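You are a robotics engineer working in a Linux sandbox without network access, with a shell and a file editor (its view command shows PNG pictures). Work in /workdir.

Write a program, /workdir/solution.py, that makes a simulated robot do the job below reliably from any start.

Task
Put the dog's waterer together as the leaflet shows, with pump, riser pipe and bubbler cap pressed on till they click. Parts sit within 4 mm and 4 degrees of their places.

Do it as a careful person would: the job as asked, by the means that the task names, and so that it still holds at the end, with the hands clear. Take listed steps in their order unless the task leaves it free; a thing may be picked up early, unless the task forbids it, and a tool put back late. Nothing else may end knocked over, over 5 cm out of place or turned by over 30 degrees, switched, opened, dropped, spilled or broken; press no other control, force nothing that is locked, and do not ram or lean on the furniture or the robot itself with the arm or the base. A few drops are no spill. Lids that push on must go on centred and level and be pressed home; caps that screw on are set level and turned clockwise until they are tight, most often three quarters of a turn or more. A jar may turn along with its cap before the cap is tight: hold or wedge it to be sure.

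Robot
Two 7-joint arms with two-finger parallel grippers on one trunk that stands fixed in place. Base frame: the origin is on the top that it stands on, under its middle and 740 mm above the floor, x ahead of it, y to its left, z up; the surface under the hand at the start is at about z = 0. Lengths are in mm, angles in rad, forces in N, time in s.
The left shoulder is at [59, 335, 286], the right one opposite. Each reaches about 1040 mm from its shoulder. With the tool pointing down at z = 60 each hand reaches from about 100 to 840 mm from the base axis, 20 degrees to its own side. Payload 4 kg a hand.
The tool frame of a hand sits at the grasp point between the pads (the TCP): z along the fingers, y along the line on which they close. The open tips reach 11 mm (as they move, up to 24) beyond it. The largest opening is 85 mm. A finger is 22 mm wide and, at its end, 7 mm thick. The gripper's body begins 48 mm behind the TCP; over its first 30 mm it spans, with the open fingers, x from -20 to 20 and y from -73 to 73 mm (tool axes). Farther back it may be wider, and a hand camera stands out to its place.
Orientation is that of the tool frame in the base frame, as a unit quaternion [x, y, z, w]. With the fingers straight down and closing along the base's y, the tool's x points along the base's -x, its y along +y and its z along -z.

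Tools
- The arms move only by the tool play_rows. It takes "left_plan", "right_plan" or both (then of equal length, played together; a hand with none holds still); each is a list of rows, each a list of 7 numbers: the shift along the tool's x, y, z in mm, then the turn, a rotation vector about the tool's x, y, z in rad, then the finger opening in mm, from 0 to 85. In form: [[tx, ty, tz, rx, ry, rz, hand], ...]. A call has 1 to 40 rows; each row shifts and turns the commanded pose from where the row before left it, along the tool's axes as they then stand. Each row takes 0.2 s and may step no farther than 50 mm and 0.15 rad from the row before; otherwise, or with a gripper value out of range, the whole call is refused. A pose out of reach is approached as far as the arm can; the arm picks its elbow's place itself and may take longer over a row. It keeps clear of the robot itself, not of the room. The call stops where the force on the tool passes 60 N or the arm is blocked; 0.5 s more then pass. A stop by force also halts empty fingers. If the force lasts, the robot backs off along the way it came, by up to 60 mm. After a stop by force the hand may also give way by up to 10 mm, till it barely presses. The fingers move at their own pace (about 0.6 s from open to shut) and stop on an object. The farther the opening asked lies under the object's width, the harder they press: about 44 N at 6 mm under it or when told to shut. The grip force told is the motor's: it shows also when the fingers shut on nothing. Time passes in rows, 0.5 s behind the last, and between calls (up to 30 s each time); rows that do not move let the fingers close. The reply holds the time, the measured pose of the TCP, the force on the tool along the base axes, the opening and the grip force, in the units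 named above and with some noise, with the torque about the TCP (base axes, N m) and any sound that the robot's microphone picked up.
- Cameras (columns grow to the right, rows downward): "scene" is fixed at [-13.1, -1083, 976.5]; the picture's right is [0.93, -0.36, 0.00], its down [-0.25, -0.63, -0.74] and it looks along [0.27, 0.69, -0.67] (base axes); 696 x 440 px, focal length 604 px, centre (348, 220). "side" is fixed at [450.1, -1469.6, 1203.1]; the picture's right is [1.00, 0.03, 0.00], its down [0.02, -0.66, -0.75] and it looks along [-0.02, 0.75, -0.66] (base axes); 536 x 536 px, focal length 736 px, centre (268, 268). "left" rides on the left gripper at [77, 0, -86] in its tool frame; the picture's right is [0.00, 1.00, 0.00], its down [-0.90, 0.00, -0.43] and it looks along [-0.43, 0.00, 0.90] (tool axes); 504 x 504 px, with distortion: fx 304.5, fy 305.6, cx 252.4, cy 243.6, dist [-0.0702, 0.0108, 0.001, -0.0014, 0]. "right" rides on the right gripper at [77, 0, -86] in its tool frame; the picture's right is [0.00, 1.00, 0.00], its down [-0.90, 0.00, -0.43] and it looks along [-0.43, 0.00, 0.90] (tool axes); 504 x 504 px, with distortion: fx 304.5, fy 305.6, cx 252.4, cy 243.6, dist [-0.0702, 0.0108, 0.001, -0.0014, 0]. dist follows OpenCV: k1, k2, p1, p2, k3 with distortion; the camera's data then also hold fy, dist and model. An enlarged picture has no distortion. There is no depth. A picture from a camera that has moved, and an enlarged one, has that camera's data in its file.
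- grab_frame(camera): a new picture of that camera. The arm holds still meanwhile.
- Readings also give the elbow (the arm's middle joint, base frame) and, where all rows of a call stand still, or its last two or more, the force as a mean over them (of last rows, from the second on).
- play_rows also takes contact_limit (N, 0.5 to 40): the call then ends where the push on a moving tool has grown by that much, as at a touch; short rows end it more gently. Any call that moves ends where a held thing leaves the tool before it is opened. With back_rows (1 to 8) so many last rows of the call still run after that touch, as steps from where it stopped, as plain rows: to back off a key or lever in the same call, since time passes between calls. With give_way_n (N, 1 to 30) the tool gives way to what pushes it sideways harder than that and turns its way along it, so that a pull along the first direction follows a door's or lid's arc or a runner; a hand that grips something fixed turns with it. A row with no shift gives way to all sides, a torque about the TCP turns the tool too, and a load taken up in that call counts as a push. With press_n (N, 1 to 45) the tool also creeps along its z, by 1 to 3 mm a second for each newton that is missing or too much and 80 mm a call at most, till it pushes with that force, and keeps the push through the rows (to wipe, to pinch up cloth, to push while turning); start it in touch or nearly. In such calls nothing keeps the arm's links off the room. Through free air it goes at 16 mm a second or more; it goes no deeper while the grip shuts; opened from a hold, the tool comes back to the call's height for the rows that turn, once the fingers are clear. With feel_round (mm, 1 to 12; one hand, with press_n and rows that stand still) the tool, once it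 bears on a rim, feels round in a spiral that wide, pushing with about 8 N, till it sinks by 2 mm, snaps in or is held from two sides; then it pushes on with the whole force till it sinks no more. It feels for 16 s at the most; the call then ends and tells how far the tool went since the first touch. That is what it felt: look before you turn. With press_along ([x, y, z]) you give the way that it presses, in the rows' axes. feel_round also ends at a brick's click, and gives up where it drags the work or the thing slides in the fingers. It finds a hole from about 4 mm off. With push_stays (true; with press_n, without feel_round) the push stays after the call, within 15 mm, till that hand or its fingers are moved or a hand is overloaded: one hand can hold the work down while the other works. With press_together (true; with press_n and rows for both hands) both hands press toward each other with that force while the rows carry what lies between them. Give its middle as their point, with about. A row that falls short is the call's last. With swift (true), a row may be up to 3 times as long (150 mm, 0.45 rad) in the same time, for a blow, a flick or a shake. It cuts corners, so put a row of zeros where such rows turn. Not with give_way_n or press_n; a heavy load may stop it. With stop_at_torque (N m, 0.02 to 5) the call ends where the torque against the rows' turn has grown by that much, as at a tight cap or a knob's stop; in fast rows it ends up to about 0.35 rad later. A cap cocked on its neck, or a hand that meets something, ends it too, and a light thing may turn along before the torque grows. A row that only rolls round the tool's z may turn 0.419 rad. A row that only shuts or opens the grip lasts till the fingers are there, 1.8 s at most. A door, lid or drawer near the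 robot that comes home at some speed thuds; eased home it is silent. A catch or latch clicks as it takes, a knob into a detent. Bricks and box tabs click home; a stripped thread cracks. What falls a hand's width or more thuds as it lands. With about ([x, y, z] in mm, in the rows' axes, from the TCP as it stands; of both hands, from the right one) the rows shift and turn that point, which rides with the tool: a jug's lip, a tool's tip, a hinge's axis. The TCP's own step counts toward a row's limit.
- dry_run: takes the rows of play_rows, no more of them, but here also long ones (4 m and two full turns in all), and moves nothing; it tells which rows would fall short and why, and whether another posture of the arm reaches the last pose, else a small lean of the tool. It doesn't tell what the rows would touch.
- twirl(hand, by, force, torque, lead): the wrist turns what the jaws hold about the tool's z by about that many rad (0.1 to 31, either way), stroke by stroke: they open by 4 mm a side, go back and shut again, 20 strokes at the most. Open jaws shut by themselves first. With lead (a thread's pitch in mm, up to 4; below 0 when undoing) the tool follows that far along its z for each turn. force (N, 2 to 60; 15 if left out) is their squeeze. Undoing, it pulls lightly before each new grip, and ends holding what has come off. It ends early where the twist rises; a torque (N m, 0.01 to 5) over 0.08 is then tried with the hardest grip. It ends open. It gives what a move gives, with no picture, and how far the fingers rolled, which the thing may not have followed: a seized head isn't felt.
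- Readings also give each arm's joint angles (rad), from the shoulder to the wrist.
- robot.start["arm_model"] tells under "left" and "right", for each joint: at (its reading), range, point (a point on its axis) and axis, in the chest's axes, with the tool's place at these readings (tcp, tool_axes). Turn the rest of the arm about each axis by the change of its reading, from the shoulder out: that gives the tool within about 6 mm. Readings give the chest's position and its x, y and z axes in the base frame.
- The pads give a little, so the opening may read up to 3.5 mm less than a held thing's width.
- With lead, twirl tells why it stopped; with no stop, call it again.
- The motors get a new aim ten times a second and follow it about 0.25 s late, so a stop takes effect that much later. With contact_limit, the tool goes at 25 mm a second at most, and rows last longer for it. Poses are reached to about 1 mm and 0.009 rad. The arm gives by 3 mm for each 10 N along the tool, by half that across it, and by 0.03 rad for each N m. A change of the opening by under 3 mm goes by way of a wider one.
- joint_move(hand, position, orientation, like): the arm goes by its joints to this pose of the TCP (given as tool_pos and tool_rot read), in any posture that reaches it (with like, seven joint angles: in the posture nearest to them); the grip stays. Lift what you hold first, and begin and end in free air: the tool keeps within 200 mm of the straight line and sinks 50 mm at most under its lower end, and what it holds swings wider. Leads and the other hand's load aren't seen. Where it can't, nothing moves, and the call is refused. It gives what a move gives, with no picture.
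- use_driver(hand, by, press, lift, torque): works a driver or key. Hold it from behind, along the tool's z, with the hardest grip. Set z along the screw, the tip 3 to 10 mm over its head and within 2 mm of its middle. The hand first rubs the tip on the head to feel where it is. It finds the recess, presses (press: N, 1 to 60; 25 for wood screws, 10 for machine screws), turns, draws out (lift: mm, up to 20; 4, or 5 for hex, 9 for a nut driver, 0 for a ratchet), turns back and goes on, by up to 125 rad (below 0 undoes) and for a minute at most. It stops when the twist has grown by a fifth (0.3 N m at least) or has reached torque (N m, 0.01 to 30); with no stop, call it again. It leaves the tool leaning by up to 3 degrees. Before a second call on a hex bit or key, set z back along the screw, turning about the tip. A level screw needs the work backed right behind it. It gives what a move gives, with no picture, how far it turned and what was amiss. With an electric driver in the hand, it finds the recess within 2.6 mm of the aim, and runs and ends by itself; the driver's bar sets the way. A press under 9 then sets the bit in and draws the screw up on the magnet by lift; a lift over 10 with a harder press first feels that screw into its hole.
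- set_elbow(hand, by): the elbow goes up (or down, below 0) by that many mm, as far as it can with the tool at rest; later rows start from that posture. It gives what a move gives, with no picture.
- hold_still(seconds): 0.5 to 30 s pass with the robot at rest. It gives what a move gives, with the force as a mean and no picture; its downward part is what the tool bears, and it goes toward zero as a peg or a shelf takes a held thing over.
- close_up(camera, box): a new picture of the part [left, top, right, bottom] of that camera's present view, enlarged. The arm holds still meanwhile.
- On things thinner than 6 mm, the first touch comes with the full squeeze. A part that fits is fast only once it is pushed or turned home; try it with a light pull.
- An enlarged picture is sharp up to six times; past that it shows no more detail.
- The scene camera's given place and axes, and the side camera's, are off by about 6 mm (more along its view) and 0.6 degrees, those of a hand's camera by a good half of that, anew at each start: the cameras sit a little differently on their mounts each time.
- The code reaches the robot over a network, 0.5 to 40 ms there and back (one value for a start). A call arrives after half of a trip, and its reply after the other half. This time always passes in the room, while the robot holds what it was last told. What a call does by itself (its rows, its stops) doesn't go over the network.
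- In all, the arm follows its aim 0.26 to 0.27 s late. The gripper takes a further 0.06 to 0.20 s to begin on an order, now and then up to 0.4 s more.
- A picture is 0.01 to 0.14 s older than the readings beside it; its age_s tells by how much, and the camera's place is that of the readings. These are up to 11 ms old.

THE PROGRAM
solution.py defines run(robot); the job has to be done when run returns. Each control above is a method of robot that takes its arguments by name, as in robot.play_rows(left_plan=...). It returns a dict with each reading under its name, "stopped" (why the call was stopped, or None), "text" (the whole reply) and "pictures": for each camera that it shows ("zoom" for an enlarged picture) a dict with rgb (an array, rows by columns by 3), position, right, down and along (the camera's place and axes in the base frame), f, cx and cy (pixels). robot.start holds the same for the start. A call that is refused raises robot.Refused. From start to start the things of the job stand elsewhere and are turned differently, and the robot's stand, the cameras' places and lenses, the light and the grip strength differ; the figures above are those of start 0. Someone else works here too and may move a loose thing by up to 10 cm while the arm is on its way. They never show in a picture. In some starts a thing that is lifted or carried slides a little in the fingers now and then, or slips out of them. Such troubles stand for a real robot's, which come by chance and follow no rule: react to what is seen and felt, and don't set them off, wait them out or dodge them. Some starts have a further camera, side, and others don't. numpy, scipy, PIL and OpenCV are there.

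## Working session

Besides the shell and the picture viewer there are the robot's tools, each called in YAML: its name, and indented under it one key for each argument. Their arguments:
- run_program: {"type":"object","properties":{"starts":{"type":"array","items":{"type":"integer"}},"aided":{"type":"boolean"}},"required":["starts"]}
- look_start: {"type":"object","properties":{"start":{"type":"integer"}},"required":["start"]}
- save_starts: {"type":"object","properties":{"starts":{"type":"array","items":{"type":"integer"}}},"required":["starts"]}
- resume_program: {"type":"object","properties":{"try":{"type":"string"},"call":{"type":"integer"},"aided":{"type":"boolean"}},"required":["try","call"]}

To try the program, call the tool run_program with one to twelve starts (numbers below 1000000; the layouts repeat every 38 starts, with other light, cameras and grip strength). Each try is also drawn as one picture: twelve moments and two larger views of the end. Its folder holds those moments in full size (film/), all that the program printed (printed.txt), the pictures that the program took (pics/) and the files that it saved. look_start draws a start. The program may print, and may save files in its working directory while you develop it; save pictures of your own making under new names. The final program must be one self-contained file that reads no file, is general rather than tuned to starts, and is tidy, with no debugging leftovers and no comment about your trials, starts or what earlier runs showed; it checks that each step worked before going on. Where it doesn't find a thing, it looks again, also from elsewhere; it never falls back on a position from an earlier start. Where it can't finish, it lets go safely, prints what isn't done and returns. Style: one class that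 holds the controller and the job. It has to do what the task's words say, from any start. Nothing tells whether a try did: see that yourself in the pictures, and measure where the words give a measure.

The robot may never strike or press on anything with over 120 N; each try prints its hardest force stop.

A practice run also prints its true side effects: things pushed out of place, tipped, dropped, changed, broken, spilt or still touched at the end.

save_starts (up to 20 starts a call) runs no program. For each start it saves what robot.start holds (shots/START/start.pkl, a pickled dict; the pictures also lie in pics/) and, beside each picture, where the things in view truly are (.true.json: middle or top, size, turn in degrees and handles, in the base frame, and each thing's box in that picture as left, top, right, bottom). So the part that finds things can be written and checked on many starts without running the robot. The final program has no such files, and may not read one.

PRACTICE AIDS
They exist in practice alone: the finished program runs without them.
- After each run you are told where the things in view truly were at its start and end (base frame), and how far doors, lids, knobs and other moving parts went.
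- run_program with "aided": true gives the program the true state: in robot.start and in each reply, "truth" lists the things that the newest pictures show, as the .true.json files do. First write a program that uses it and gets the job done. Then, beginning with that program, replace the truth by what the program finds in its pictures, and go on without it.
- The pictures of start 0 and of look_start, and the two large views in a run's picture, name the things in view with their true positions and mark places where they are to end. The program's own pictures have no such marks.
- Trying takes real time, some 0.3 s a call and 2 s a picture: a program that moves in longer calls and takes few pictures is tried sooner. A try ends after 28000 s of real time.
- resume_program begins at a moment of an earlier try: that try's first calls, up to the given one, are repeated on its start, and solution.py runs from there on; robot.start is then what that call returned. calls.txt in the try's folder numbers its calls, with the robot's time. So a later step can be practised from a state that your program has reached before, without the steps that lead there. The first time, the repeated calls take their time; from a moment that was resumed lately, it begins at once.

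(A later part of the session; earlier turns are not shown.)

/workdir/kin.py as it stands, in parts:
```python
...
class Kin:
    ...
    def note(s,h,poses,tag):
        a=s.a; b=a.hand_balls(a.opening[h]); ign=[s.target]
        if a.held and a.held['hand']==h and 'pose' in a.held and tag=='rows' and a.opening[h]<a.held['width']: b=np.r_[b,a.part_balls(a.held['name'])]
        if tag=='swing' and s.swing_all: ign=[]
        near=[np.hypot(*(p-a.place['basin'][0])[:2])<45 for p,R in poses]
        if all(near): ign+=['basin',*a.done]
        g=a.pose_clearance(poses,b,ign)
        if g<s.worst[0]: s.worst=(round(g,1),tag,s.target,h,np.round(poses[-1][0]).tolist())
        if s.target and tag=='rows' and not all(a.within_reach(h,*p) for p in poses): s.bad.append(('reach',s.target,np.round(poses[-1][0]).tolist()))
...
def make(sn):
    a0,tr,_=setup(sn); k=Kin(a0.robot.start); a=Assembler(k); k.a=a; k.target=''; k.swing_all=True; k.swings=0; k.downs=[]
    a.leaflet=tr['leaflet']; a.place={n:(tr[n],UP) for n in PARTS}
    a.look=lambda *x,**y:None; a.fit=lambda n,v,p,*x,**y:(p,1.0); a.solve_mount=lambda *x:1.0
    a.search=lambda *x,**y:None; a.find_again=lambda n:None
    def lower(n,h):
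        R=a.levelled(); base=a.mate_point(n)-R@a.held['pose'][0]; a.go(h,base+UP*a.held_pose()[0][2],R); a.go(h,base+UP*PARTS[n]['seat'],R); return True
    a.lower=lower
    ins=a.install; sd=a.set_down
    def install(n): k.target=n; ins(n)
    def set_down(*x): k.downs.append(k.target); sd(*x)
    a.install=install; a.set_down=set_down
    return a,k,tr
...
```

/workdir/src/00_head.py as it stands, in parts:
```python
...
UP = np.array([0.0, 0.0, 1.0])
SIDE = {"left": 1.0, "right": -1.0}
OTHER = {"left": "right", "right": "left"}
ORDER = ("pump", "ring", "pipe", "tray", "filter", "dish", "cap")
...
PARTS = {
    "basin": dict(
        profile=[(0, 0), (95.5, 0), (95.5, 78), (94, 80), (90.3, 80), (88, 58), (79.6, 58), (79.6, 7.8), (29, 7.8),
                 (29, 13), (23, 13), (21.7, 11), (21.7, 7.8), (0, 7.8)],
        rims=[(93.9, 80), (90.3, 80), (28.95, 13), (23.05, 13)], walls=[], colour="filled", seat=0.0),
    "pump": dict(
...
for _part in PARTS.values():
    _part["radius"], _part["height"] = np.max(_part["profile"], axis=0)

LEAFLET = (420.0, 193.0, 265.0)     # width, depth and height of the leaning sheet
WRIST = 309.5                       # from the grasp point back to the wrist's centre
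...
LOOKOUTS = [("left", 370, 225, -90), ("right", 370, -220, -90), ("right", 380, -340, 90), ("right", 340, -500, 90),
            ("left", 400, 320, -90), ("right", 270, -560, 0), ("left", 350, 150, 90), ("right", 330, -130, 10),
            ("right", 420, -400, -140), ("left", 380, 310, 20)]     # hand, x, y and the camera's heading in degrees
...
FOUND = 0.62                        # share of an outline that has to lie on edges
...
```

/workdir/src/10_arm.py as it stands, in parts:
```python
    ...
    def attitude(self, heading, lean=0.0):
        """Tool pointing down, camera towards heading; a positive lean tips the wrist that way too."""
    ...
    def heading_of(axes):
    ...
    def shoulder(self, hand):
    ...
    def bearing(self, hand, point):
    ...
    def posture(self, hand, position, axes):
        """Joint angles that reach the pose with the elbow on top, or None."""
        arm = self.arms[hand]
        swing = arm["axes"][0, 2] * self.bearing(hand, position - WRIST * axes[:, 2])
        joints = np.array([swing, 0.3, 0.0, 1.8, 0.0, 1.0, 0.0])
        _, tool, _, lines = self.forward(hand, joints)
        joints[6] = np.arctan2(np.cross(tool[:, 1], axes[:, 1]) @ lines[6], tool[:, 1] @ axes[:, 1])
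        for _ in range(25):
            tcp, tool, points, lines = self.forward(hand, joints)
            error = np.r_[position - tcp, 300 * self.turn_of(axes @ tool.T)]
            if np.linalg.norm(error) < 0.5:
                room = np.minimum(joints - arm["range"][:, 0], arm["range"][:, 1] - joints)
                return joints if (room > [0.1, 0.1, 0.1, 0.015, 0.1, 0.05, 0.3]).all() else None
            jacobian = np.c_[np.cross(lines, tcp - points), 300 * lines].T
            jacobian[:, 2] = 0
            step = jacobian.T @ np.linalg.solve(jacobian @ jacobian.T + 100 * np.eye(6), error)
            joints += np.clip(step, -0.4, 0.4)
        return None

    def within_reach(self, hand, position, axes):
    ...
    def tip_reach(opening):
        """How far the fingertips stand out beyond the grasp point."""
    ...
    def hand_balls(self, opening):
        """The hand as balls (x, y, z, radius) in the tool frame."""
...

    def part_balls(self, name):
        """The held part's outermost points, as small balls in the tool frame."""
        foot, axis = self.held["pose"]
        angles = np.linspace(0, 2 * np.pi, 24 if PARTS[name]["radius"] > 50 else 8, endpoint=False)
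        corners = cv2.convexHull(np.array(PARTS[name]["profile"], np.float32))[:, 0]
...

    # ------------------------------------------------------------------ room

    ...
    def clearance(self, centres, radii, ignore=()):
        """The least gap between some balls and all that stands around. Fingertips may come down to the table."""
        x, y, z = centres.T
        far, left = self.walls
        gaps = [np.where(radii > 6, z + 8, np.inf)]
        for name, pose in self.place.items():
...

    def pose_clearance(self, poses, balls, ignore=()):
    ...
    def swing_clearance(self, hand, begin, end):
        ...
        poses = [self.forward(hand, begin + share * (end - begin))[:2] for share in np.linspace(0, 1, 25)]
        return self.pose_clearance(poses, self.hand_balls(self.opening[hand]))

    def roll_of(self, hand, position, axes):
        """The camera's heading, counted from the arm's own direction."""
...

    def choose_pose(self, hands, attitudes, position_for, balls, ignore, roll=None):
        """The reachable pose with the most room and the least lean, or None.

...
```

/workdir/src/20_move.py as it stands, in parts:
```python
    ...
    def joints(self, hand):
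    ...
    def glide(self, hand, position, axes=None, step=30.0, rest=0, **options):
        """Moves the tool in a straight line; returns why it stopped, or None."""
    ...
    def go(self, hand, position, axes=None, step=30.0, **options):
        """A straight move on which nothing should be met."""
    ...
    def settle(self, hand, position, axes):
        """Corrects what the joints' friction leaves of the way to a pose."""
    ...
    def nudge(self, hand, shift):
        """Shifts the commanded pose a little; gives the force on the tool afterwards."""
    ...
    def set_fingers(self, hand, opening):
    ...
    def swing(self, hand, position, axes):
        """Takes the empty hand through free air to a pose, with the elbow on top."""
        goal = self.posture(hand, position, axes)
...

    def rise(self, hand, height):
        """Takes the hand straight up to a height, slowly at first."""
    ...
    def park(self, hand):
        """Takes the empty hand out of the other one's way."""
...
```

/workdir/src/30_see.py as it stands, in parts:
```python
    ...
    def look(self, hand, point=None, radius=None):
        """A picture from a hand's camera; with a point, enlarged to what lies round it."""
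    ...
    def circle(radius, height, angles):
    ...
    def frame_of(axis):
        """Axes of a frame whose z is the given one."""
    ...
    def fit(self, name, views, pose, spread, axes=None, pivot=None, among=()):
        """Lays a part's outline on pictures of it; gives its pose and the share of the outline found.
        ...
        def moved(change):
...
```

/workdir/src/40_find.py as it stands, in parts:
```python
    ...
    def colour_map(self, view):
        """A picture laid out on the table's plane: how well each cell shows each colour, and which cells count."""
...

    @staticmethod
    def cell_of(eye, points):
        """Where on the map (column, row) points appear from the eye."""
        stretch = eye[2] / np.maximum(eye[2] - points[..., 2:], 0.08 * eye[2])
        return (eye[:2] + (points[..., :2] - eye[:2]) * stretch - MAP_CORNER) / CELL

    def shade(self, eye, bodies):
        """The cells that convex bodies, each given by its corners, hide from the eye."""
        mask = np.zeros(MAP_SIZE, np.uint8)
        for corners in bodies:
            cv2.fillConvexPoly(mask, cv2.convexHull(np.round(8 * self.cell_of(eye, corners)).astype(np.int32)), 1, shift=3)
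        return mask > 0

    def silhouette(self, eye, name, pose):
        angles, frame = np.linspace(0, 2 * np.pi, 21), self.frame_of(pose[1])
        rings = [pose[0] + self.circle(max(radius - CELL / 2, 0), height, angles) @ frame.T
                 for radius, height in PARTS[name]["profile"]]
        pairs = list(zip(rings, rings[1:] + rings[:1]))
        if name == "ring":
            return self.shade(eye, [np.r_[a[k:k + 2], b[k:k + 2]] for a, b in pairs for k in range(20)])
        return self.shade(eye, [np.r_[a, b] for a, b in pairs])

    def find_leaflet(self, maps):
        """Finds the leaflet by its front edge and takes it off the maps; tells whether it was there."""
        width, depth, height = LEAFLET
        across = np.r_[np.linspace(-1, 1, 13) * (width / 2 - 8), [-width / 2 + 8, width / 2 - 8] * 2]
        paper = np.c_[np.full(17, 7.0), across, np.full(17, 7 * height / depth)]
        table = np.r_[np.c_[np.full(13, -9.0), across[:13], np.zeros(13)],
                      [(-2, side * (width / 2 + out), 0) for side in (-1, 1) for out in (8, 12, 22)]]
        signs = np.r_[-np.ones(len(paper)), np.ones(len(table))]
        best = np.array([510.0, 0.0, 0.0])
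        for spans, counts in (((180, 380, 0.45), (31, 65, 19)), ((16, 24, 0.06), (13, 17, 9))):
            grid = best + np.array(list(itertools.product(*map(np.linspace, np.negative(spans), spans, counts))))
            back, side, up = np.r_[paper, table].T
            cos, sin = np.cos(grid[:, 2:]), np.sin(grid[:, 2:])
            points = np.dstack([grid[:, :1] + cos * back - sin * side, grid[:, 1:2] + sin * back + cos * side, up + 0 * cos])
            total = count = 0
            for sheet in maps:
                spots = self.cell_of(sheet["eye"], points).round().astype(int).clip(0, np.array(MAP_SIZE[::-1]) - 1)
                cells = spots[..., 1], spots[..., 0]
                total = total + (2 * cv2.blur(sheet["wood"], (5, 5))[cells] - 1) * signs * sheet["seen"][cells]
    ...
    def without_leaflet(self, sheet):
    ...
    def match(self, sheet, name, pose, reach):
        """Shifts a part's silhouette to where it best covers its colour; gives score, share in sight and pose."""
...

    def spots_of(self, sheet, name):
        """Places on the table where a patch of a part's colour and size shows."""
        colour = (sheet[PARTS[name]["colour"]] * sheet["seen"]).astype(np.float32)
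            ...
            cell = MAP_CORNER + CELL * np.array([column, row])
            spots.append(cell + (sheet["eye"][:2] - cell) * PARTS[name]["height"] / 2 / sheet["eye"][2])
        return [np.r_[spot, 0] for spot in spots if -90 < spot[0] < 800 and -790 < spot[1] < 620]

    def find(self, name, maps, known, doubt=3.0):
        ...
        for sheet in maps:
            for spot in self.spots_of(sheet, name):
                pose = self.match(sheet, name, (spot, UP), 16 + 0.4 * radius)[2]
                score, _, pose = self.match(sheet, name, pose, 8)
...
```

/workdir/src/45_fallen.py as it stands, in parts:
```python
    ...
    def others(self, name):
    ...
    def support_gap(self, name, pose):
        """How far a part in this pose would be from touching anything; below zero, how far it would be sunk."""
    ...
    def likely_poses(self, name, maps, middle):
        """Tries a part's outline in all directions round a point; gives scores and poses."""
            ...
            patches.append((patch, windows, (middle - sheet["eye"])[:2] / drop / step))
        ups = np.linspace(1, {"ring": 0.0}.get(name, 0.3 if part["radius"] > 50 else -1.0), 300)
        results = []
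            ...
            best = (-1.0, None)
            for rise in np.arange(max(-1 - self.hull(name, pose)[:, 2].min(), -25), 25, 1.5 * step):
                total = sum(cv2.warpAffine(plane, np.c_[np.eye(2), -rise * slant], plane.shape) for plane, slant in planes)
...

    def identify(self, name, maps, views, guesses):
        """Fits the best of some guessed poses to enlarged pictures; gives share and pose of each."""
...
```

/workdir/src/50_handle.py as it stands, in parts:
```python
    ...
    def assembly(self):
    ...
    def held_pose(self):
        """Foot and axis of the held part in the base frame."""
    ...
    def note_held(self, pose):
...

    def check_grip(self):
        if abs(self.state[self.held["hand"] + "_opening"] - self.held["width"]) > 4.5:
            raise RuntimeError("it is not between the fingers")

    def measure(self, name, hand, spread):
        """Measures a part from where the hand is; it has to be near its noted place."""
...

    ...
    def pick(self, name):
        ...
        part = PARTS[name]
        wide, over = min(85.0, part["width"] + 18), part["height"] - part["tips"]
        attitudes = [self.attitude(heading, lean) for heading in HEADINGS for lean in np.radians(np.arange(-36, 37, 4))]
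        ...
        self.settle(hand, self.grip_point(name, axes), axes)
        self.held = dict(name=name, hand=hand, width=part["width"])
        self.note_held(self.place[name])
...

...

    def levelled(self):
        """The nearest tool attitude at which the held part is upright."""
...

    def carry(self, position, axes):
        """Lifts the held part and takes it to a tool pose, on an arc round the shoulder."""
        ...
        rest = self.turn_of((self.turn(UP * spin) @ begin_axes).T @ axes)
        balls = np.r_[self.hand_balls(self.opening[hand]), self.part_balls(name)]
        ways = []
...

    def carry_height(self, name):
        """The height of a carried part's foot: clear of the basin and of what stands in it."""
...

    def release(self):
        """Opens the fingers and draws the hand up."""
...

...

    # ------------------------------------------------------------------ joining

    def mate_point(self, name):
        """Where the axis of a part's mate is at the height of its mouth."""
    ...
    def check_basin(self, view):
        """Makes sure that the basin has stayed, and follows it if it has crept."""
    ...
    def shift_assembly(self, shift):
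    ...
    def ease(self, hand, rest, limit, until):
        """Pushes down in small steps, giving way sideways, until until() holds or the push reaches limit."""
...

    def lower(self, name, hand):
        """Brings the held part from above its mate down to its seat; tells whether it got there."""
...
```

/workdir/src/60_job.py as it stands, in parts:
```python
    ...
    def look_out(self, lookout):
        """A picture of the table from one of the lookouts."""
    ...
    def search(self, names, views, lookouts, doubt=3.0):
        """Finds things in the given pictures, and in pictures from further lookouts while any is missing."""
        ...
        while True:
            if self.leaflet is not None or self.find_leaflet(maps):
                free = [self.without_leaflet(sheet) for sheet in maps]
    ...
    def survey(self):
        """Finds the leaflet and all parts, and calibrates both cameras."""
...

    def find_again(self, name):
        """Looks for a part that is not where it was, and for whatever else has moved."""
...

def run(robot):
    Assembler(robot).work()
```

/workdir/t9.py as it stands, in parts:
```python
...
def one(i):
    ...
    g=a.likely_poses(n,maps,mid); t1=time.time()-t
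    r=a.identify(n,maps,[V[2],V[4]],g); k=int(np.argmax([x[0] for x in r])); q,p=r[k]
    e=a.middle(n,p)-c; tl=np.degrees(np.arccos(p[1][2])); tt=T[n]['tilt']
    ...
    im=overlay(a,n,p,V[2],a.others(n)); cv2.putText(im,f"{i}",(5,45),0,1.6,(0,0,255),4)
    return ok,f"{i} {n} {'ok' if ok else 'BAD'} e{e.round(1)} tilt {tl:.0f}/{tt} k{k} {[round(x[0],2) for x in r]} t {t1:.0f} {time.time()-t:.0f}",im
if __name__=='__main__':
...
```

View /workdir/v/a.png

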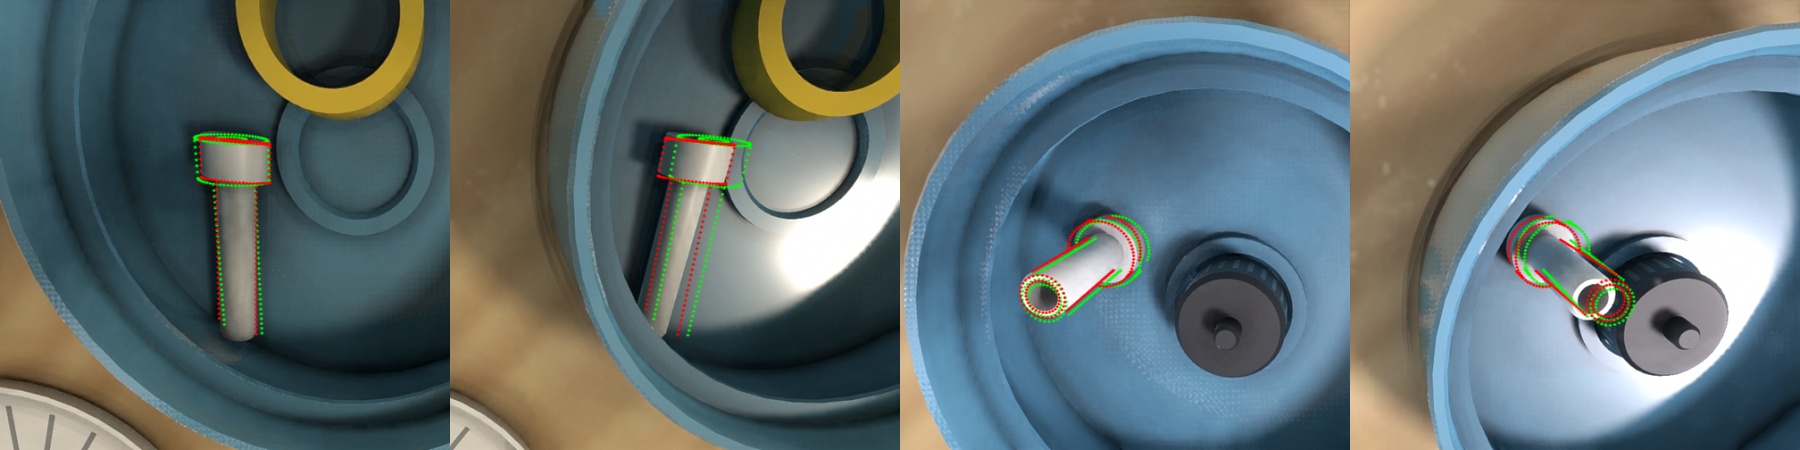

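```bash
cd /workdir && python3 - <<'E'
def sub(f,a,b):
    s=open(f).read(); assert s.count(a)==1,(f,a,s.count(a)); open(f,'w').write(s.replace(a,b))
def cut(f,a,b,new):
    s=open(f).read(); i=s.index(a); j=s.index(b,i) if b else len(s); open(f,'w').write(s[:i]+new+s[j:])
H='src/00_head.py'
sub(H,'''(79.6, 58), (79.6, 7.8), (29, 7.8),
                 (29, 13), (23, 13), (21.7, 11), (21.7, 7.8), (0, 7.8)],''','''(79.6, 58), (79.6, 53), (88, 53),
                 (88, 7.8), (29, 7.8), (29, 13), (23, 13), (21.7, 11), (21.7, 7.8), (0, 7.8)],''')
sub(H,'''    _part["radius"], _part["height"] = np.max(_part["profile"], axis=0)
''','''    _part["radius"], _part["height"] = np.max(_part["profile"], axis=0)
DISCS = ("tray", "filter", "dish")
''')
A='src/10_arm.py'
sub(A,'''                return joints if (room > [0.1, 0.1, 0.1, 0.015, 0.1, 0.05, 0.3]).all() else None
''','''                return joints if (room > [0.1, 0.1, 0.1, 0.015, 0.1, 0.05, 0.3]).all() and joints[5] > 0.2 else None
''')
cut(A,'    def part_balls(','    # ------------------------------------------------------------------ room','''    def load_balls(self):
        """The hand and the outermost points of the part that it holds, as balls in the tool frame."""
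        hull = self.hull(self.held["name"], self.held["pose"])
        return np.r_[self.hand_balls(self.held["width"]), np.c_[hull, np.zeros(len(hull))]]

''')
sub(A,'np.where(radii > 6, z + 8, np.inf)','np.where(radii > 6, z, np.inf)')
sub(A,'''        return self.pose_clearance(poses, self.hand_balls(self.opening[hand]))
''','''        if self.held and self.held["hand"] == hand:
            return self.pose_clearance(poses, self.load_balls(), [self.held["name"]])
        return self.pose_clearance(poses, self.hand_balls(self.opening[hand]))
''')
cut(A,'    def choose_pose(',None,'''    @staticmethod
    def lean_of(axes, axis=UP):
        """The angle between the tool and the way down an axis."""
        return float(np.arccos(np.clip(-axes[:, 2] @ axis, -1, 1)))

    @staticmethod
    def way_out(axes):
        """The most upward direction that keeps a part midway between the fingers."""
        way = UP - axes[2, 1] * axes[:, 1]
        return way / np.linalg.norm(way)

    def choose_pose(self, hands, attitudes, position_for, balls, ignore, roll=None):
        """The reachable pose with the most room and the least cost: cost, hand, position and axes, or None.

        attitudes are pairs of cost and axes, and position_for(axes) gives the grasp point.
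        Each pose has to be free up to a hand's width above.
        """
        options = []
        for cost, axes in attitudes:
            position = position_for(axes)
            able = [hand for hand in hands if self.within_reach(hand, position, axes)]
            way = [(position + rise * self.way_out(axes), axes) for rise in (0, 15, 30, 50, 75, 100)]
            gap = self.pose_clearance(way, balls, ignore) if able else 0
            for hand in able if gap > 0 else ():
                wanted = 1.6 * SIDE[hand] if roll is None else roll
                options.append((cost + 2 * abs(self.roll_of(hand, position, axes) - wanted) + 40 * hands.index(hand)
                                + 0.5 * max(0, 25 - gap) + 6 * max(0, 7 - gap), hand, position, axes))
        for cost, hand, position, axes in sorted(options, key=lambda option: option[0])[:100]:
            if all(self.posture(hand, position + rise * UP, axes) is not None for rise in (0, 100)):
                return cost, hand, position, axes
        return None

    @staticmethod
    def hands_for(point):
        return ["left", "right"] if point[1] > 0 else ["right", "left"]

''')
sub('src/20_move.py','"""Takes the empty hand through free air','"""Takes the hand through free air')
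F='src/40_find.py'
sub(F,'''    def spots_of(self, sheet, name):
        """Places on the table where a patch of a part's colour and size shows."""''','''    def spots_of(self, sheet, name, height):
        """Places at some height where a patch of a part's colour and size shows."""''')
sub(F,'* PARTS[name]["height"] / 2 / sheet["eye"][2])','* height / sheet["eye"][2])')
sub(F,'return [np.r_[spot, 0] for spot in spots','return [np.r_[spot, height] for spot in spots')
sub(F,'''            for spot in self.spots_of(sheet, name):
                pose = self.match(sheet, name, (spot, UP), 16 + 0.4 * radius)[2]''','''            for spot in self.spots_of(sheet, name, PARTS[name]["height"] / 2):
                pose = self.match(sheet, name, (spot * [1, 1, 0], UP), 16 + 0.4 * radius)[2]''')
G='src/45_fallen.py'
sub(G,'''-1 - self.hull(name, pose)[:, 2].min(), -25), 25, 1.5 * step)''','''-1 - self.hull(name, pose)[:, 2].min(), -30), 30, 1.5 * step)''')
sub(G,'''0.3 if part["radius"] > 50 else -1.0''','''0.3 if name in DISCS else -1.0''')
cut(G,'    def identify(',None,'''    def identify(self, name, views, guesses):
        """Fits the best of some guessed poses to enlarged pictures; gives the best share and its pose."""
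        tried, results = [], [(0.0, None)]
        for _, pose in sorted(guesses, key=lambda guess: -guess[0]):
            middle = self.middle(name, pose)
            if any(pose[1] @ axis > 0.9 and np.linalg.norm(middle - point) < 15 for point, axis in tried):
                continue
            tried.append((middle, pose[1]))
            for shift, turn in ((5, 0.2), (3, 0.1), (1.5, 0.04)):
                gap = self.support_gap(name, pose)
                if 3 < gap < 15:
                    pose = pose[0] - gap * UP, pose[1]
                pose, share = self.fit(name, views, pose, (shift, shift, shift, turn, turn, 0), self.frame_of(pose[1]),
                                       self.middle(name, pose), self.others(name))
                if not 0.33 < share < 0.75:
                    break
            results.append((share - 0.02 * np.clip(abs(self.support_gap(name, pose)) - 3, 0, 8), pose))
            if len(tried) == 8 or results[-1][0] > 0.8:
                break
        return max(results, key=lambda result: result[0])

    def overlook(self, point, distance, roll=None):
        """Brings a hand to where its camera looks down on a point, with room to either side; gives hand and pose."""
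        balls = np.concatenate([self.hand_balls(85.0) + [0, aside, 0, 0] for aside in (-70, 0, 70)])
        attitudes = [(100 * abs(lean), self.attitude(heading, lean))
                     for heading in HEADINGS for lean in np.radians(np.arange(-30, 31, 10))]
        choice = self.choose_pose(self.hands_for(point), attitudes, lambda axes: point - axes @ [30, 0, distance],
                                  balls, [], roll)
        if choice is None:
            return None
        self.park(OTHER[choice[1]])
        self.swing(*choice[1:])
        return choice[1:]

    def inspect(self, name, spot, roll):
        """Looks at a spot from two sides; if the part is there, notes how it lies and gives True."""
        vantage = self.overlook(np.r_[spot[:2], max(15, spot[2] - 15)], 165, roll)
        if vantage is None:
            return False
        hand, position, axes = vantage
        maps, views = [], []
        for aside in (70, -70):
            self.go(hand, position + aside * axes[:, 1], axes)
            maps.append(self.without_leaflet(self.colour_map(self.look(hand))))
            views.append(self.look(hand, spot, 65 + 0.6 * PARTS[name]["radius"]))
        share, pose = self.identify(name, views, self.likely_poses(name, maps, spot))
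        if share < 0.55:
            return False
        if name == "ring" and pose[1][2] < 0:
            pose = pose[0] + PARTS[name]["height"] * pose[1], -pose[1]
        self.place[name] = (pose[0] * [1, 1, 0], UP) if pose[1][2] > 0.998 and pose[0][2] < 2.5 else pose
        return True

    def hiding_places(self, name, view):
        """Spots where a lost part may lie, each with a penalty: patches of its colour, and things to land on."""
        sheet, basin = self.without_leaflet(self.colour_map(view)), self.place["basin"][0]
        high = 90 if name in DISCS else min(105, PARTS[name]["seat"] + PARTS[name]["height"] / 2)
        around = [np.zeros(3)] if name in DISCS else [np.zeros(3), *self.circle(55, 0, HEADINGS[::6])]
        spots = [(110, basin + high * UP)]
        for other, pose in self.others(name):
            if {PARTS[name]["colour"], PARTS[other]["colour"]} in ({"pale"}, {"pale", "grey"}, {"dark", "carbon"}):
                sheet["seen"] = sheet["seen"] & ~self.silhouette(sheet["eye"], other, pose)
            if other in (*DISCS, "basin"):
                spots += [(150, pose[0] + 25 * UP + shift) for shift in around]
        spots += [(0, spot) for spot in self.spots_of(sheet, name, 25)]
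        return spots + [(0, spot) for spot in self.spots_of(sheet, name, high) if np.hypot(*(spot - basin)[:2]) < 130]

    def recover(self, name):
        """Finds a part that has fallen or has been moved."""
        last, spots, tried = self.middle(name, self.place.pop(name)) * [1, 1, 0], [], []
        lookouts = sorted(LOOKOUTS, key=lambda lookout: np.hypot(*(last[:2] - lookout[1:3])))
        for turn, lookout in enumerate([None, *lookouts]):
            vantage = None if lookout else self.overlook(last, 290)
            spots += self.hiding_places(name, self.look(vantage[0]) if vantage else self.look_out(lookout or lookouts[0]))
            roll = (None, 0.0)[turn % 2]
            for _ in range(3):
                rated = [(penalty + np.hypot(*(spot - last)[:2]) + 250 * sum(np.linalg.norm(spot - old) < 30 for old in tried),
                          spot) for penalty, spot in spots]
                rating, spot = min(rated, key=lambda item: item[0])
                if rating > 280 + 60 * turn:
                    break
                tried.append(spot)
                if self.inspect(name, spot, roll):
                    return
        raise RuntimeError(f"cannot find the {name}")
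''')
K='src/50_handle.py'
cut(K,'    def measure(self','    def levelled(','''    @staticmethod
    def share_needed(axis):
        """The edges of a part that does not stand upright show less well."""
        return FOUND if axis[2] > 0.999 else 0.45

    def measure(self, name, hand, spread):
        """Measures a part from where the hand is; it has to be near its noted place."""
        pose = self.place[name]
        view = self.look(hand, self.middle(name, pose), 38 + spread)
        pose, share = self.fit(name, [view], pose, (spread, spread, 0, 0, 0, 0), among=self.others(name))
        if share < self.share_needed(pose[1]):
            raise RuntimeError("it is not where it was seen")
        self.place[name] = pose

    def measure_held(self, needed=FOUND):
        """Measures how the part lies in the fingers; gives the whole picture taken for it, or None."""
        name, hand = self.held["name"], self.held["hand"]
        self.check_grip()
        whole = self.look(hand)
        views = [self.look(hand, self.middle(name, self.held_pose()), 45), whole]
        position, axes = self.pose(hand)
        pads = position + 12 * axes[:, 2]
        best = (needed, None)
        for spread in ((2, 1, 3, 0.02, 0.08, 0), (7, 1.5, 12, 0.03, 0.3, 0)):
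            pose, share = self.fit(name, views, self.held_pose(), spread, axes, pads, among=self.assembly())
            best = max(best, (share, pose), key=lambda result: result[0])
            if share > 0.75:
                break
        if best[1] is None:
            return None
        self.note_held(best[1])
        return whole

    def grip_point(self, name, axes):
        """Where the tool has to be for its pads to close on the part's gripping band, clear of the table."""
        part, (foot, axis) = PARTS[name], self.place[name]
        slant = self.lean_of(axes, axis)
        band = foot + axis * (part["tips"] + max(8, 8 * np.cos(slant) + 11 * np.sin(slant)))
        tips = band + 8 * axes[:, 2]
        lowest = tips[2] - np.abs(axes[2, :2]) @ [11, part["width"] / 2 + 16]
        return tips + UP * np.clip(2 - lowest, 0, 9) - self.tip_reach(part["width"]) * axes[:, 2]

    def grips(self, name):
        """Attitudes at which the fingers close across a part's axis, with their costs."""
        axis = self.place[name][1]
        level = np.cross(UP, axis) if abs(axis[2]) < 0.9999 else np.array([1.0, 0.0, 0.0])
        limit = 0.63 if name in DISCS else max(0.63, np.arccos(axis[2]) + 0.3)
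        options = []
        for heading in HEADINGS:
            closing = self.turn(axis * heading) @ level / np.linalg.norm(level)
            if abs(closing[2]) < 0.55:
                down = (closing[2] * closing - UP) / np.sqrt(1 - closing[2] ** 2)
                for lean in np.radians(np.arange(-64, 65, 4)):
                    axes = np.c_[np.cross(closing, down), closing, down] @ self.turn([0, lean, 0])
                    angles = np.array([self.lean_of(axes), self.lean_of(axes, axis)])
                    if angles[1] < limit:
                        options.append((angles @ [40, 60] + 30 * angles @ angles + 60 * abs(closing[2]), axes))
        return options

    def pick(self, name):
        """Grips a part across its axis, as nearly from its top as there is room for."""
        part = PARTS[name]
        for wide in np.minimum(85.0, part["width"] + np.array([18, 9])):
            choice = self.choose_pose(self.hands_for(self.place[name][0]), self.grips(name),
                                      lambda axes: self.grip_point(name, axes), self.hand_balls(wide), [name])
            if choice:
                break
        else:
            raise RuntimeError("no hand has room to grip it")
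        _, hand, position, axes = choice
        out = self.way_out(axes)
        over = self.hull(name, self.place[name])[:, 2].max() - position[2] + self.tip_reach(part["width"])
        near = np.hypot(*(position - self.place["basin"][0])[:2]) < 160
        self.park(OTHER[hand])
        self.swing(hand, position + out * max(over + 50, 95, near * (self.carry_height() + 25 - position[2])), axes)
        self.set_fingers(hand, wide)
        self.measure(name, hand, 10)
        position = self.grip_point(name, axes)
        if not near:
            self.go(hand, position + out * (over + 25), axes, step=20)
        self.go(hand, self.pose(hand)[0] - np.cross(out, np.cross(self.pose(hand)[0] - position, out)), axes) if near else None
        stopped = self.glide(hand, position, axes, step=5, contact_limit=5)
        if stopped and np.linalg.norm(self.pose(hand)[0] - position) > 4:
            raise RuntimeError("the fingers met something on their way")
        self.measure(name, hand, 3)
        if not stopped:
            self.settle(hand, self.grip_point(name, axes), axes)
        self.held = dict(name=name, hand=hand, width=part["width"], wide=wide)
        self.note_held(self.place[name])
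        self.set_fingers(hand, part["width"] - 10)
        self.check_grip()

    def aim_held(self, foot):
        """The tool pose that stands the held part upright on a point in the basin."""
        name, hand = self.held["name"], self.held["hand"]
        upright = self.levelled()
        choice = self.choose_pose([hand], [(0, self.turn(UP * heading) @ upright) for heading in HEADINGS],
                                  lambda axes: foot - axes @ self.held["pose"][0],
                                  self.hand_balls(min(85.0, self.held["width"] + 18)), [name, "basin", *self.done],
                                  self.roll_of(hand, *self.pose(hand)))
        if choice is None:
            raise RuntimeError("this hand cannot bring it into the basin")
        return choice[2:]

''')
sub(K,'balls = np.r_[self.hand_balls(self.opening[hand]), self.part_balls(name)]','balls = self.load_balls()')
cut(K,'    def carry_height(','    # ------------------------------------------------------------------ joining','''    def carry_height(self):
        """The height of a carried part's foot: clear of the basin and of what stands in it."""
        return 16 + max(pose[0][2] + PARTS[other]["height"] for other, pose in self.assembly())

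    def lowest_point(self, axes):
        """How far below the grasp point the held part or a fingertip reaches at an attitude."""
        balls = self.load_balls()
        balls = balls[balls[:, 3] <= 6]
        return float((1.35 * balls[:, 3] - balls[:, :3] @ axes[2]).max())

    def release(self, wide=None):
        """Opens the fingers and draws the hand up."""
        name, hand = self.held["name"], self.held["hand"]
        self.place[name] = self.held_pose()
        self.set_fingers(hand, wide or min(85.0, self.held["width"] + 18))
        self.held = None
        self.rise(hand, max(self.pose(hand)[0][2] + 90, 185))
        self.set_fingers(hand, 85.0)

    def choose_spot(self):
        """A tool pose that sets the held part on a free spot of the table, as upright as the grip allows."""
        name, hand = self.held["name"], self.held["hand"]
        here, axis = self.held_pose()[0], self.held["pose"][1]
        spots = []
        for x, y in itertools.product(range(170, 590, 40), range(-520, 380, 40)):
            if 250 < np.hypot(*([x, y] - self.shoulder(hand)[:2])) < 600 and y * SIDE[hand] > -200:
                room = self.clearance(np.array([[x, y, 2.0]]), np.zeros(1), [name]) - PARTS[name]["radius"]
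                if room > 15:
                    spots.append((0.1 * np.hypot(*([x, y] - here[:2])) - min(room, 90), x, y))
        upright = np.arctan2(-axis[0], -axis[2])
        leans = [lean for lean in upright - np.sign(upright) * np.arange(0, abs(upright) + 0.01, 0.08) if abs(lean) < 1.2]
        attitudes = [(200 * abs(lean - upright), self.attitude(heading, lean)) for heading in HEADINGS for lean in leans]
        middle, choices = self.middle(name, self.held["pose"]), []
        for penalty, x, y in sorted(spots)[:30]:
            choice = self.choose_pose([hand], attitudes, lambda axes: np.r_[[x, y] - axes[:2] @ middle, self.lowest_point(axes)],
                                      self.load_balls(), [name], self.roll_of(hand, *self.pose(hand)))
            if choice:
                choices.append((choice[0] + 0.5 * penalty, *choice[2:]))
                if choice[0] < 12 + attitudes[0][0] or len(choices) == 10:
                    break
        if not choices:
            raise RuntimeError("there is no free spot to put it down")
        return min(choices, key=lambda choice: choice[0])[1:]

    def set_down(self):
        """Puts the held part on the table; tells whether it was upright when let go."""
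        name, hand = self.held["name"], self.held["hand"]
        self.rise(hand, max(self.pose(hand)[0][2] + 30, self.carry_height() + self.lowest_point(self.pose(hand)[1])))
        self.measure_held(0.5)
        position, axes = self.choose_spot()
        self.swing(hand, position + 100 * UP, axes)
        self.check_grip()
        self.go(hand, position + 25 * UP, axes, step=18)
        self.glide(hand, position - 5 * UP, axes, step=2.5, contact_limit=3)
        self.check_grip()
        self.release()
        foot, axis = self.place[name]
        if axis[2] > 0.99:
            self.place[name] = (foot * [1, 1, 0], UP)
        return axis[2] > 0.99

''')
cut(K,'    def lower(self',None,'''    def snapped(self, name):
        """Whether as many clicks have been heard as it takes to hold the parts up to this one."""
        return self.sounds.count("snap") - self.sounds.count("pop") >= sum(
            PARTS[other]["clicks"] for other in ORDER[:ORDER.index(name) + 1])

    def threaded(self, name):
        """Whether a loose part already sits on its mate, if not yet on its seat."""
        foot, axis = self.place[name]
        return (np.hypot(*(foot - self.mate_point(name))[:2]) < 3.5 and axis[2] > 0.995
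                and foot[2] < PARTS[name]["entry"] + 1)

    def seated(self, name):
        foot, axis = self.place[name]
        return (self.threaded(name) and axis[2] > 0.9985 and abs(foot[2] - PARTS[name]["seat"]) < 2.5
                and (self.snapped(name) or not PARTS[name]["clicks"]))

    def push_home(self, name, hand):
        """Pushes the held part down its mate to its seat; tells whether it got there."""
        part = PARTS[name]

        def above_seat():
            return self.held_pose()[0][2] - part["seat"]

        rest = self.nudge(hand, np.zeros(3))
        goal = 3.5 if part["clicks"] else -4.0
        snaps = self.sounds.count("snap")
        for _ in range(4):
            if above_seat() < goal + 1:
                break
            stopped = self.glide(hand, self.pose(hand)[0] - UP * (above_seat() - goal), step=3, contact_limit=3)
            self.check_grip()
            stuck = above_seat()
            if not stopped or stuck < max(goal + 1, 1.8):
                break
            if not self.ease(hand, rest, 7, lambda: above_seat() < max(stuck - 2.5, 1.8)):
                return False
        if part["clicks"]:
            return self.ease(hand, rest, 26, lambda: self.sounds.count("snap") > snaps)
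        return abs(above_seat()) < 2.2

    def insert(self, name, hand):
        """Takes the held part over its mate and down to its seat."""
        part = PARTS[name]
        position, axes = self.aim_held(self.mate_point(name) + UP * part["seat"])
        heading = self.heading_of(axes)
        aside = -30 * np.r_[np.cos(heading), np.sin(heading), 0] * (name in DISCS)
        waiting = position + aside + UP * (self.carry_height() - part["seat"])
        self.carry(waiting, axes)
        for _ in range(3):
            view = self.measure_held()
            if view is None:
                raise RuntimeError("it cannot be made out between the fingers")
            self.check_basin(view)
            level = self.levelled()
            base = self.mate_point(name) - level @ self.held["pose"][0]
            mouth = base + UP * (part["entry"] + 6)
            self.go(hand, base + UP * max(self.held_pose()[0][2], part["entry"] + 12), level, step=10)
            if not self.glide(hand, mouth, level, step=5, contact_limit=4):
                self.settle(hand, mouth, level)
                if self.push_home(name, hand):
                    return
            self.check_grip()
            self.rise(hand, waiting[2])
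            self.go(hand, waiting, axes, step=15)
        raise RuntimeError("it does not go home")

    def join(self, name):
        """Seats the held part, lets go and checks that it stays."""
        hand, part = self.held["hand"], PARTS[name]
        if not (self.threaded(name) and self.push_home(name, hand)):
            self.insert(name, hand)
        self.release()
        view = self.look(hand, self.middle(name, self.place[name]), max(45, part["radius"] + 10))
        seat = (self.place[name][0] * [1, 1, 0] + UP * part["seat"], UP)
        pose, share = self.fit(name, [view], seat, (2, 2, 1, 0.01, 0.01, 0), among=self.assembly())
        if share < FOUND:
            raise RuntimeError("it has not stayed on its seat")
        self.place[name] = pose
''')
J='src/60_job.py'
cut(J,'    def find_again(','def run(robot)','''    def find_basin(self):
        """Finds and measures the basin anew."""
        last = self.place["basin"][0]
        self.search(["basin"], [], sorted(LOOKOUTS, key=lambda lookout: np.hypot(*(last[:2] - lookout[1:3]))))
        name, foot = "dish" if "dish" in self.done else "basin", self.place["basin"][0]
        self.park("left")
        self.swing("right", foot + 200 * UP, self.attitude(self.bearing("right", foot) - 1.6))
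        view = self.look("right", foot + 60 * UP, 115)
        pose, share = self.fit(name, [view], self.place[name], (9, 9, 0, 0, 0, 0), among=self.assembly())
        if share > 0.5:
            self.shift_assembly(pose[0] - self.place[name][0])
            self.basin_lost = False

    def install(self, name):
        """Gets one part onto its seat, from wherever it lies or falls."""
        for _ in range(12):
            if self.seated(name):
                return
            try:
                self.pick(name)
                if self.lean_of(self.pose(self.held["hand"])[1], self.place[name][1]) < 0.3:
                    self.join(name)
                    return
                if self.set_down():
                    continue
            except RuntimeError as trouble:
                print(f"The {name}: {trouble}.")
                self.free_hands()
            if self.basin_lost:
                self.find_basin()
            self.recover(name)
        raise RuntimeError(f"the {name} would not go in")

    def free_hands(self):
        """Puts down what is still held, and lifts both hands."""
        if self.held:
            hand = self.held["hand"]
            try:
                self.check_grip()
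                self.set_down()
            except RuntimeError:
                if self.holds():
                    self.glide(hand, self.pose(hand)[0] * [1, 1, 0], step=5, contact_limit=3)
                if self.held:
                    self.release()
        for hand in SIDE:
            self.rise(hand, 185)
            if self.opening[hand] < 85:
                self.set_fingers(hand, 85.0)

    def work(self):
        try:
            self.survey()
            for name in ORDER:
                self.install(name)
                self.done.append(name)
        except RuntimeError as trouble:
            print(f"Stopped: {trouble}.")
        try:
            self.free_hands()
            for hand in SIDE:
                self.park(hand)
        except RuntimeError as trouble:
            print(f"The hands are not parked: {trouble}.")
        if len(self.done) < len(ORDER):
            print(f"Not put in: {', '.join(ORDER[len(self.done):])}.")
        elif not self.snapped("cap"):
            print("All parts are in, but one that had clicked has come loose again.")
        else:
            print("The waterer is put together.")


''')
sub(K,'''    def check_grip(self):
        if abs(self.state[self.held["hand"] + "_opening"] - self.held["width"]) > 4.5:
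''','''    def holds(self):
        return bool(self.held) and abs(self.state[self.held["hand"] + "_opening"] - self.held["width"]) < 4.5

    def check_grip(self):
        if not self.holds():
''')
sub(K,'''        if not near:
            self.go(hand, position + out * (over + 25), axes, step=20)
        self.go(hand, self.pose(hand)[0] - np.cross(out, np.cross(self.pose(hand)[0] - position, out)), axes) if near else None
''','''        self.go(hand, position + out * max(over + 25, clear), axes, step=20)
''')
sub(K,'''        near = np.hypot(*(position - self.place["basin"][0])[:2]) < 160
''','''        clear = (self.carry_height() + 15 - position[2]) * (np.hypot(*(position - self.place["basin"][0])[:2]) < 160)
''')
sub(K,'near * (self.carry_height() + 25 - position[2])), axes)','clear + 10), axes)')
sub(K,', width=part["width"], wide=wide)',', width=part["width"])')
sub(K,'def release(self, wide=None):','def release(self):')
sub(K,'wide or min(85.0','min(85.0')
sub(J,'if self.leaflet is not None or self.find_leaflet(maps):','if maps and (self.leaflet is not None or self.find_leaflet(maps)):')
# dev tools
sub('t9.py','''r=a.identify(n,maps,[V[2],V[4]],g); k=int(np.argmax([x[0] for x in r])); q,p=r[k]''','''q,p=a.identify(n,[V[2],V[4]],g)''')
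sub('t9.py',''' k{k} {[round(x[0],2) for x in r]}''',''' q {q:.2f}''')
s=open('kin.py').read()
s=s.replace("b=np.r_[b,a.part_balls(a.held['name'])]","b=a.load_balls()").replace("if tag=='swing' and s.swing_all: ign=[]","if tag=='swing' and not a.held: ign=[]")
i=s.index("    def lower(n,h):"); j=s.index("    ins=a.install")
s=s[:i]+'''    def push(n,h):
        a.go(h,a.pose(h)[0]-UP*(a.held_pose()[0][2]-PARTS[n]['seat'])); a.sounds+=['snap']*PARTS[n]['clicks']; return True
    a.push_home=push
'''+s[j:]
s=s.replace("a.find_again=lambda n:None","a.recover=lambda n:None").replace("k.downs.append(k.target); sd(*x)","k.downs.append(k.target); return sd(*x)")
open('kin.py','w').write(s)
E
export OMP_NUM_THREADS=1 OPENBLAS_NUM_THREADS=1; (python3 kin.py $(seq 0 18) > /tmp/k1 2>&1 & python3 kin.py $(seq 19 37) > /tmp/k2 2>&1; wait); cat /tmp/k1 /tmp/k2 | cut -c1-250
```

```text
Still running in the background as job /tmp/bash_jobs.1000/752fc5969127 (pid 3867).
```

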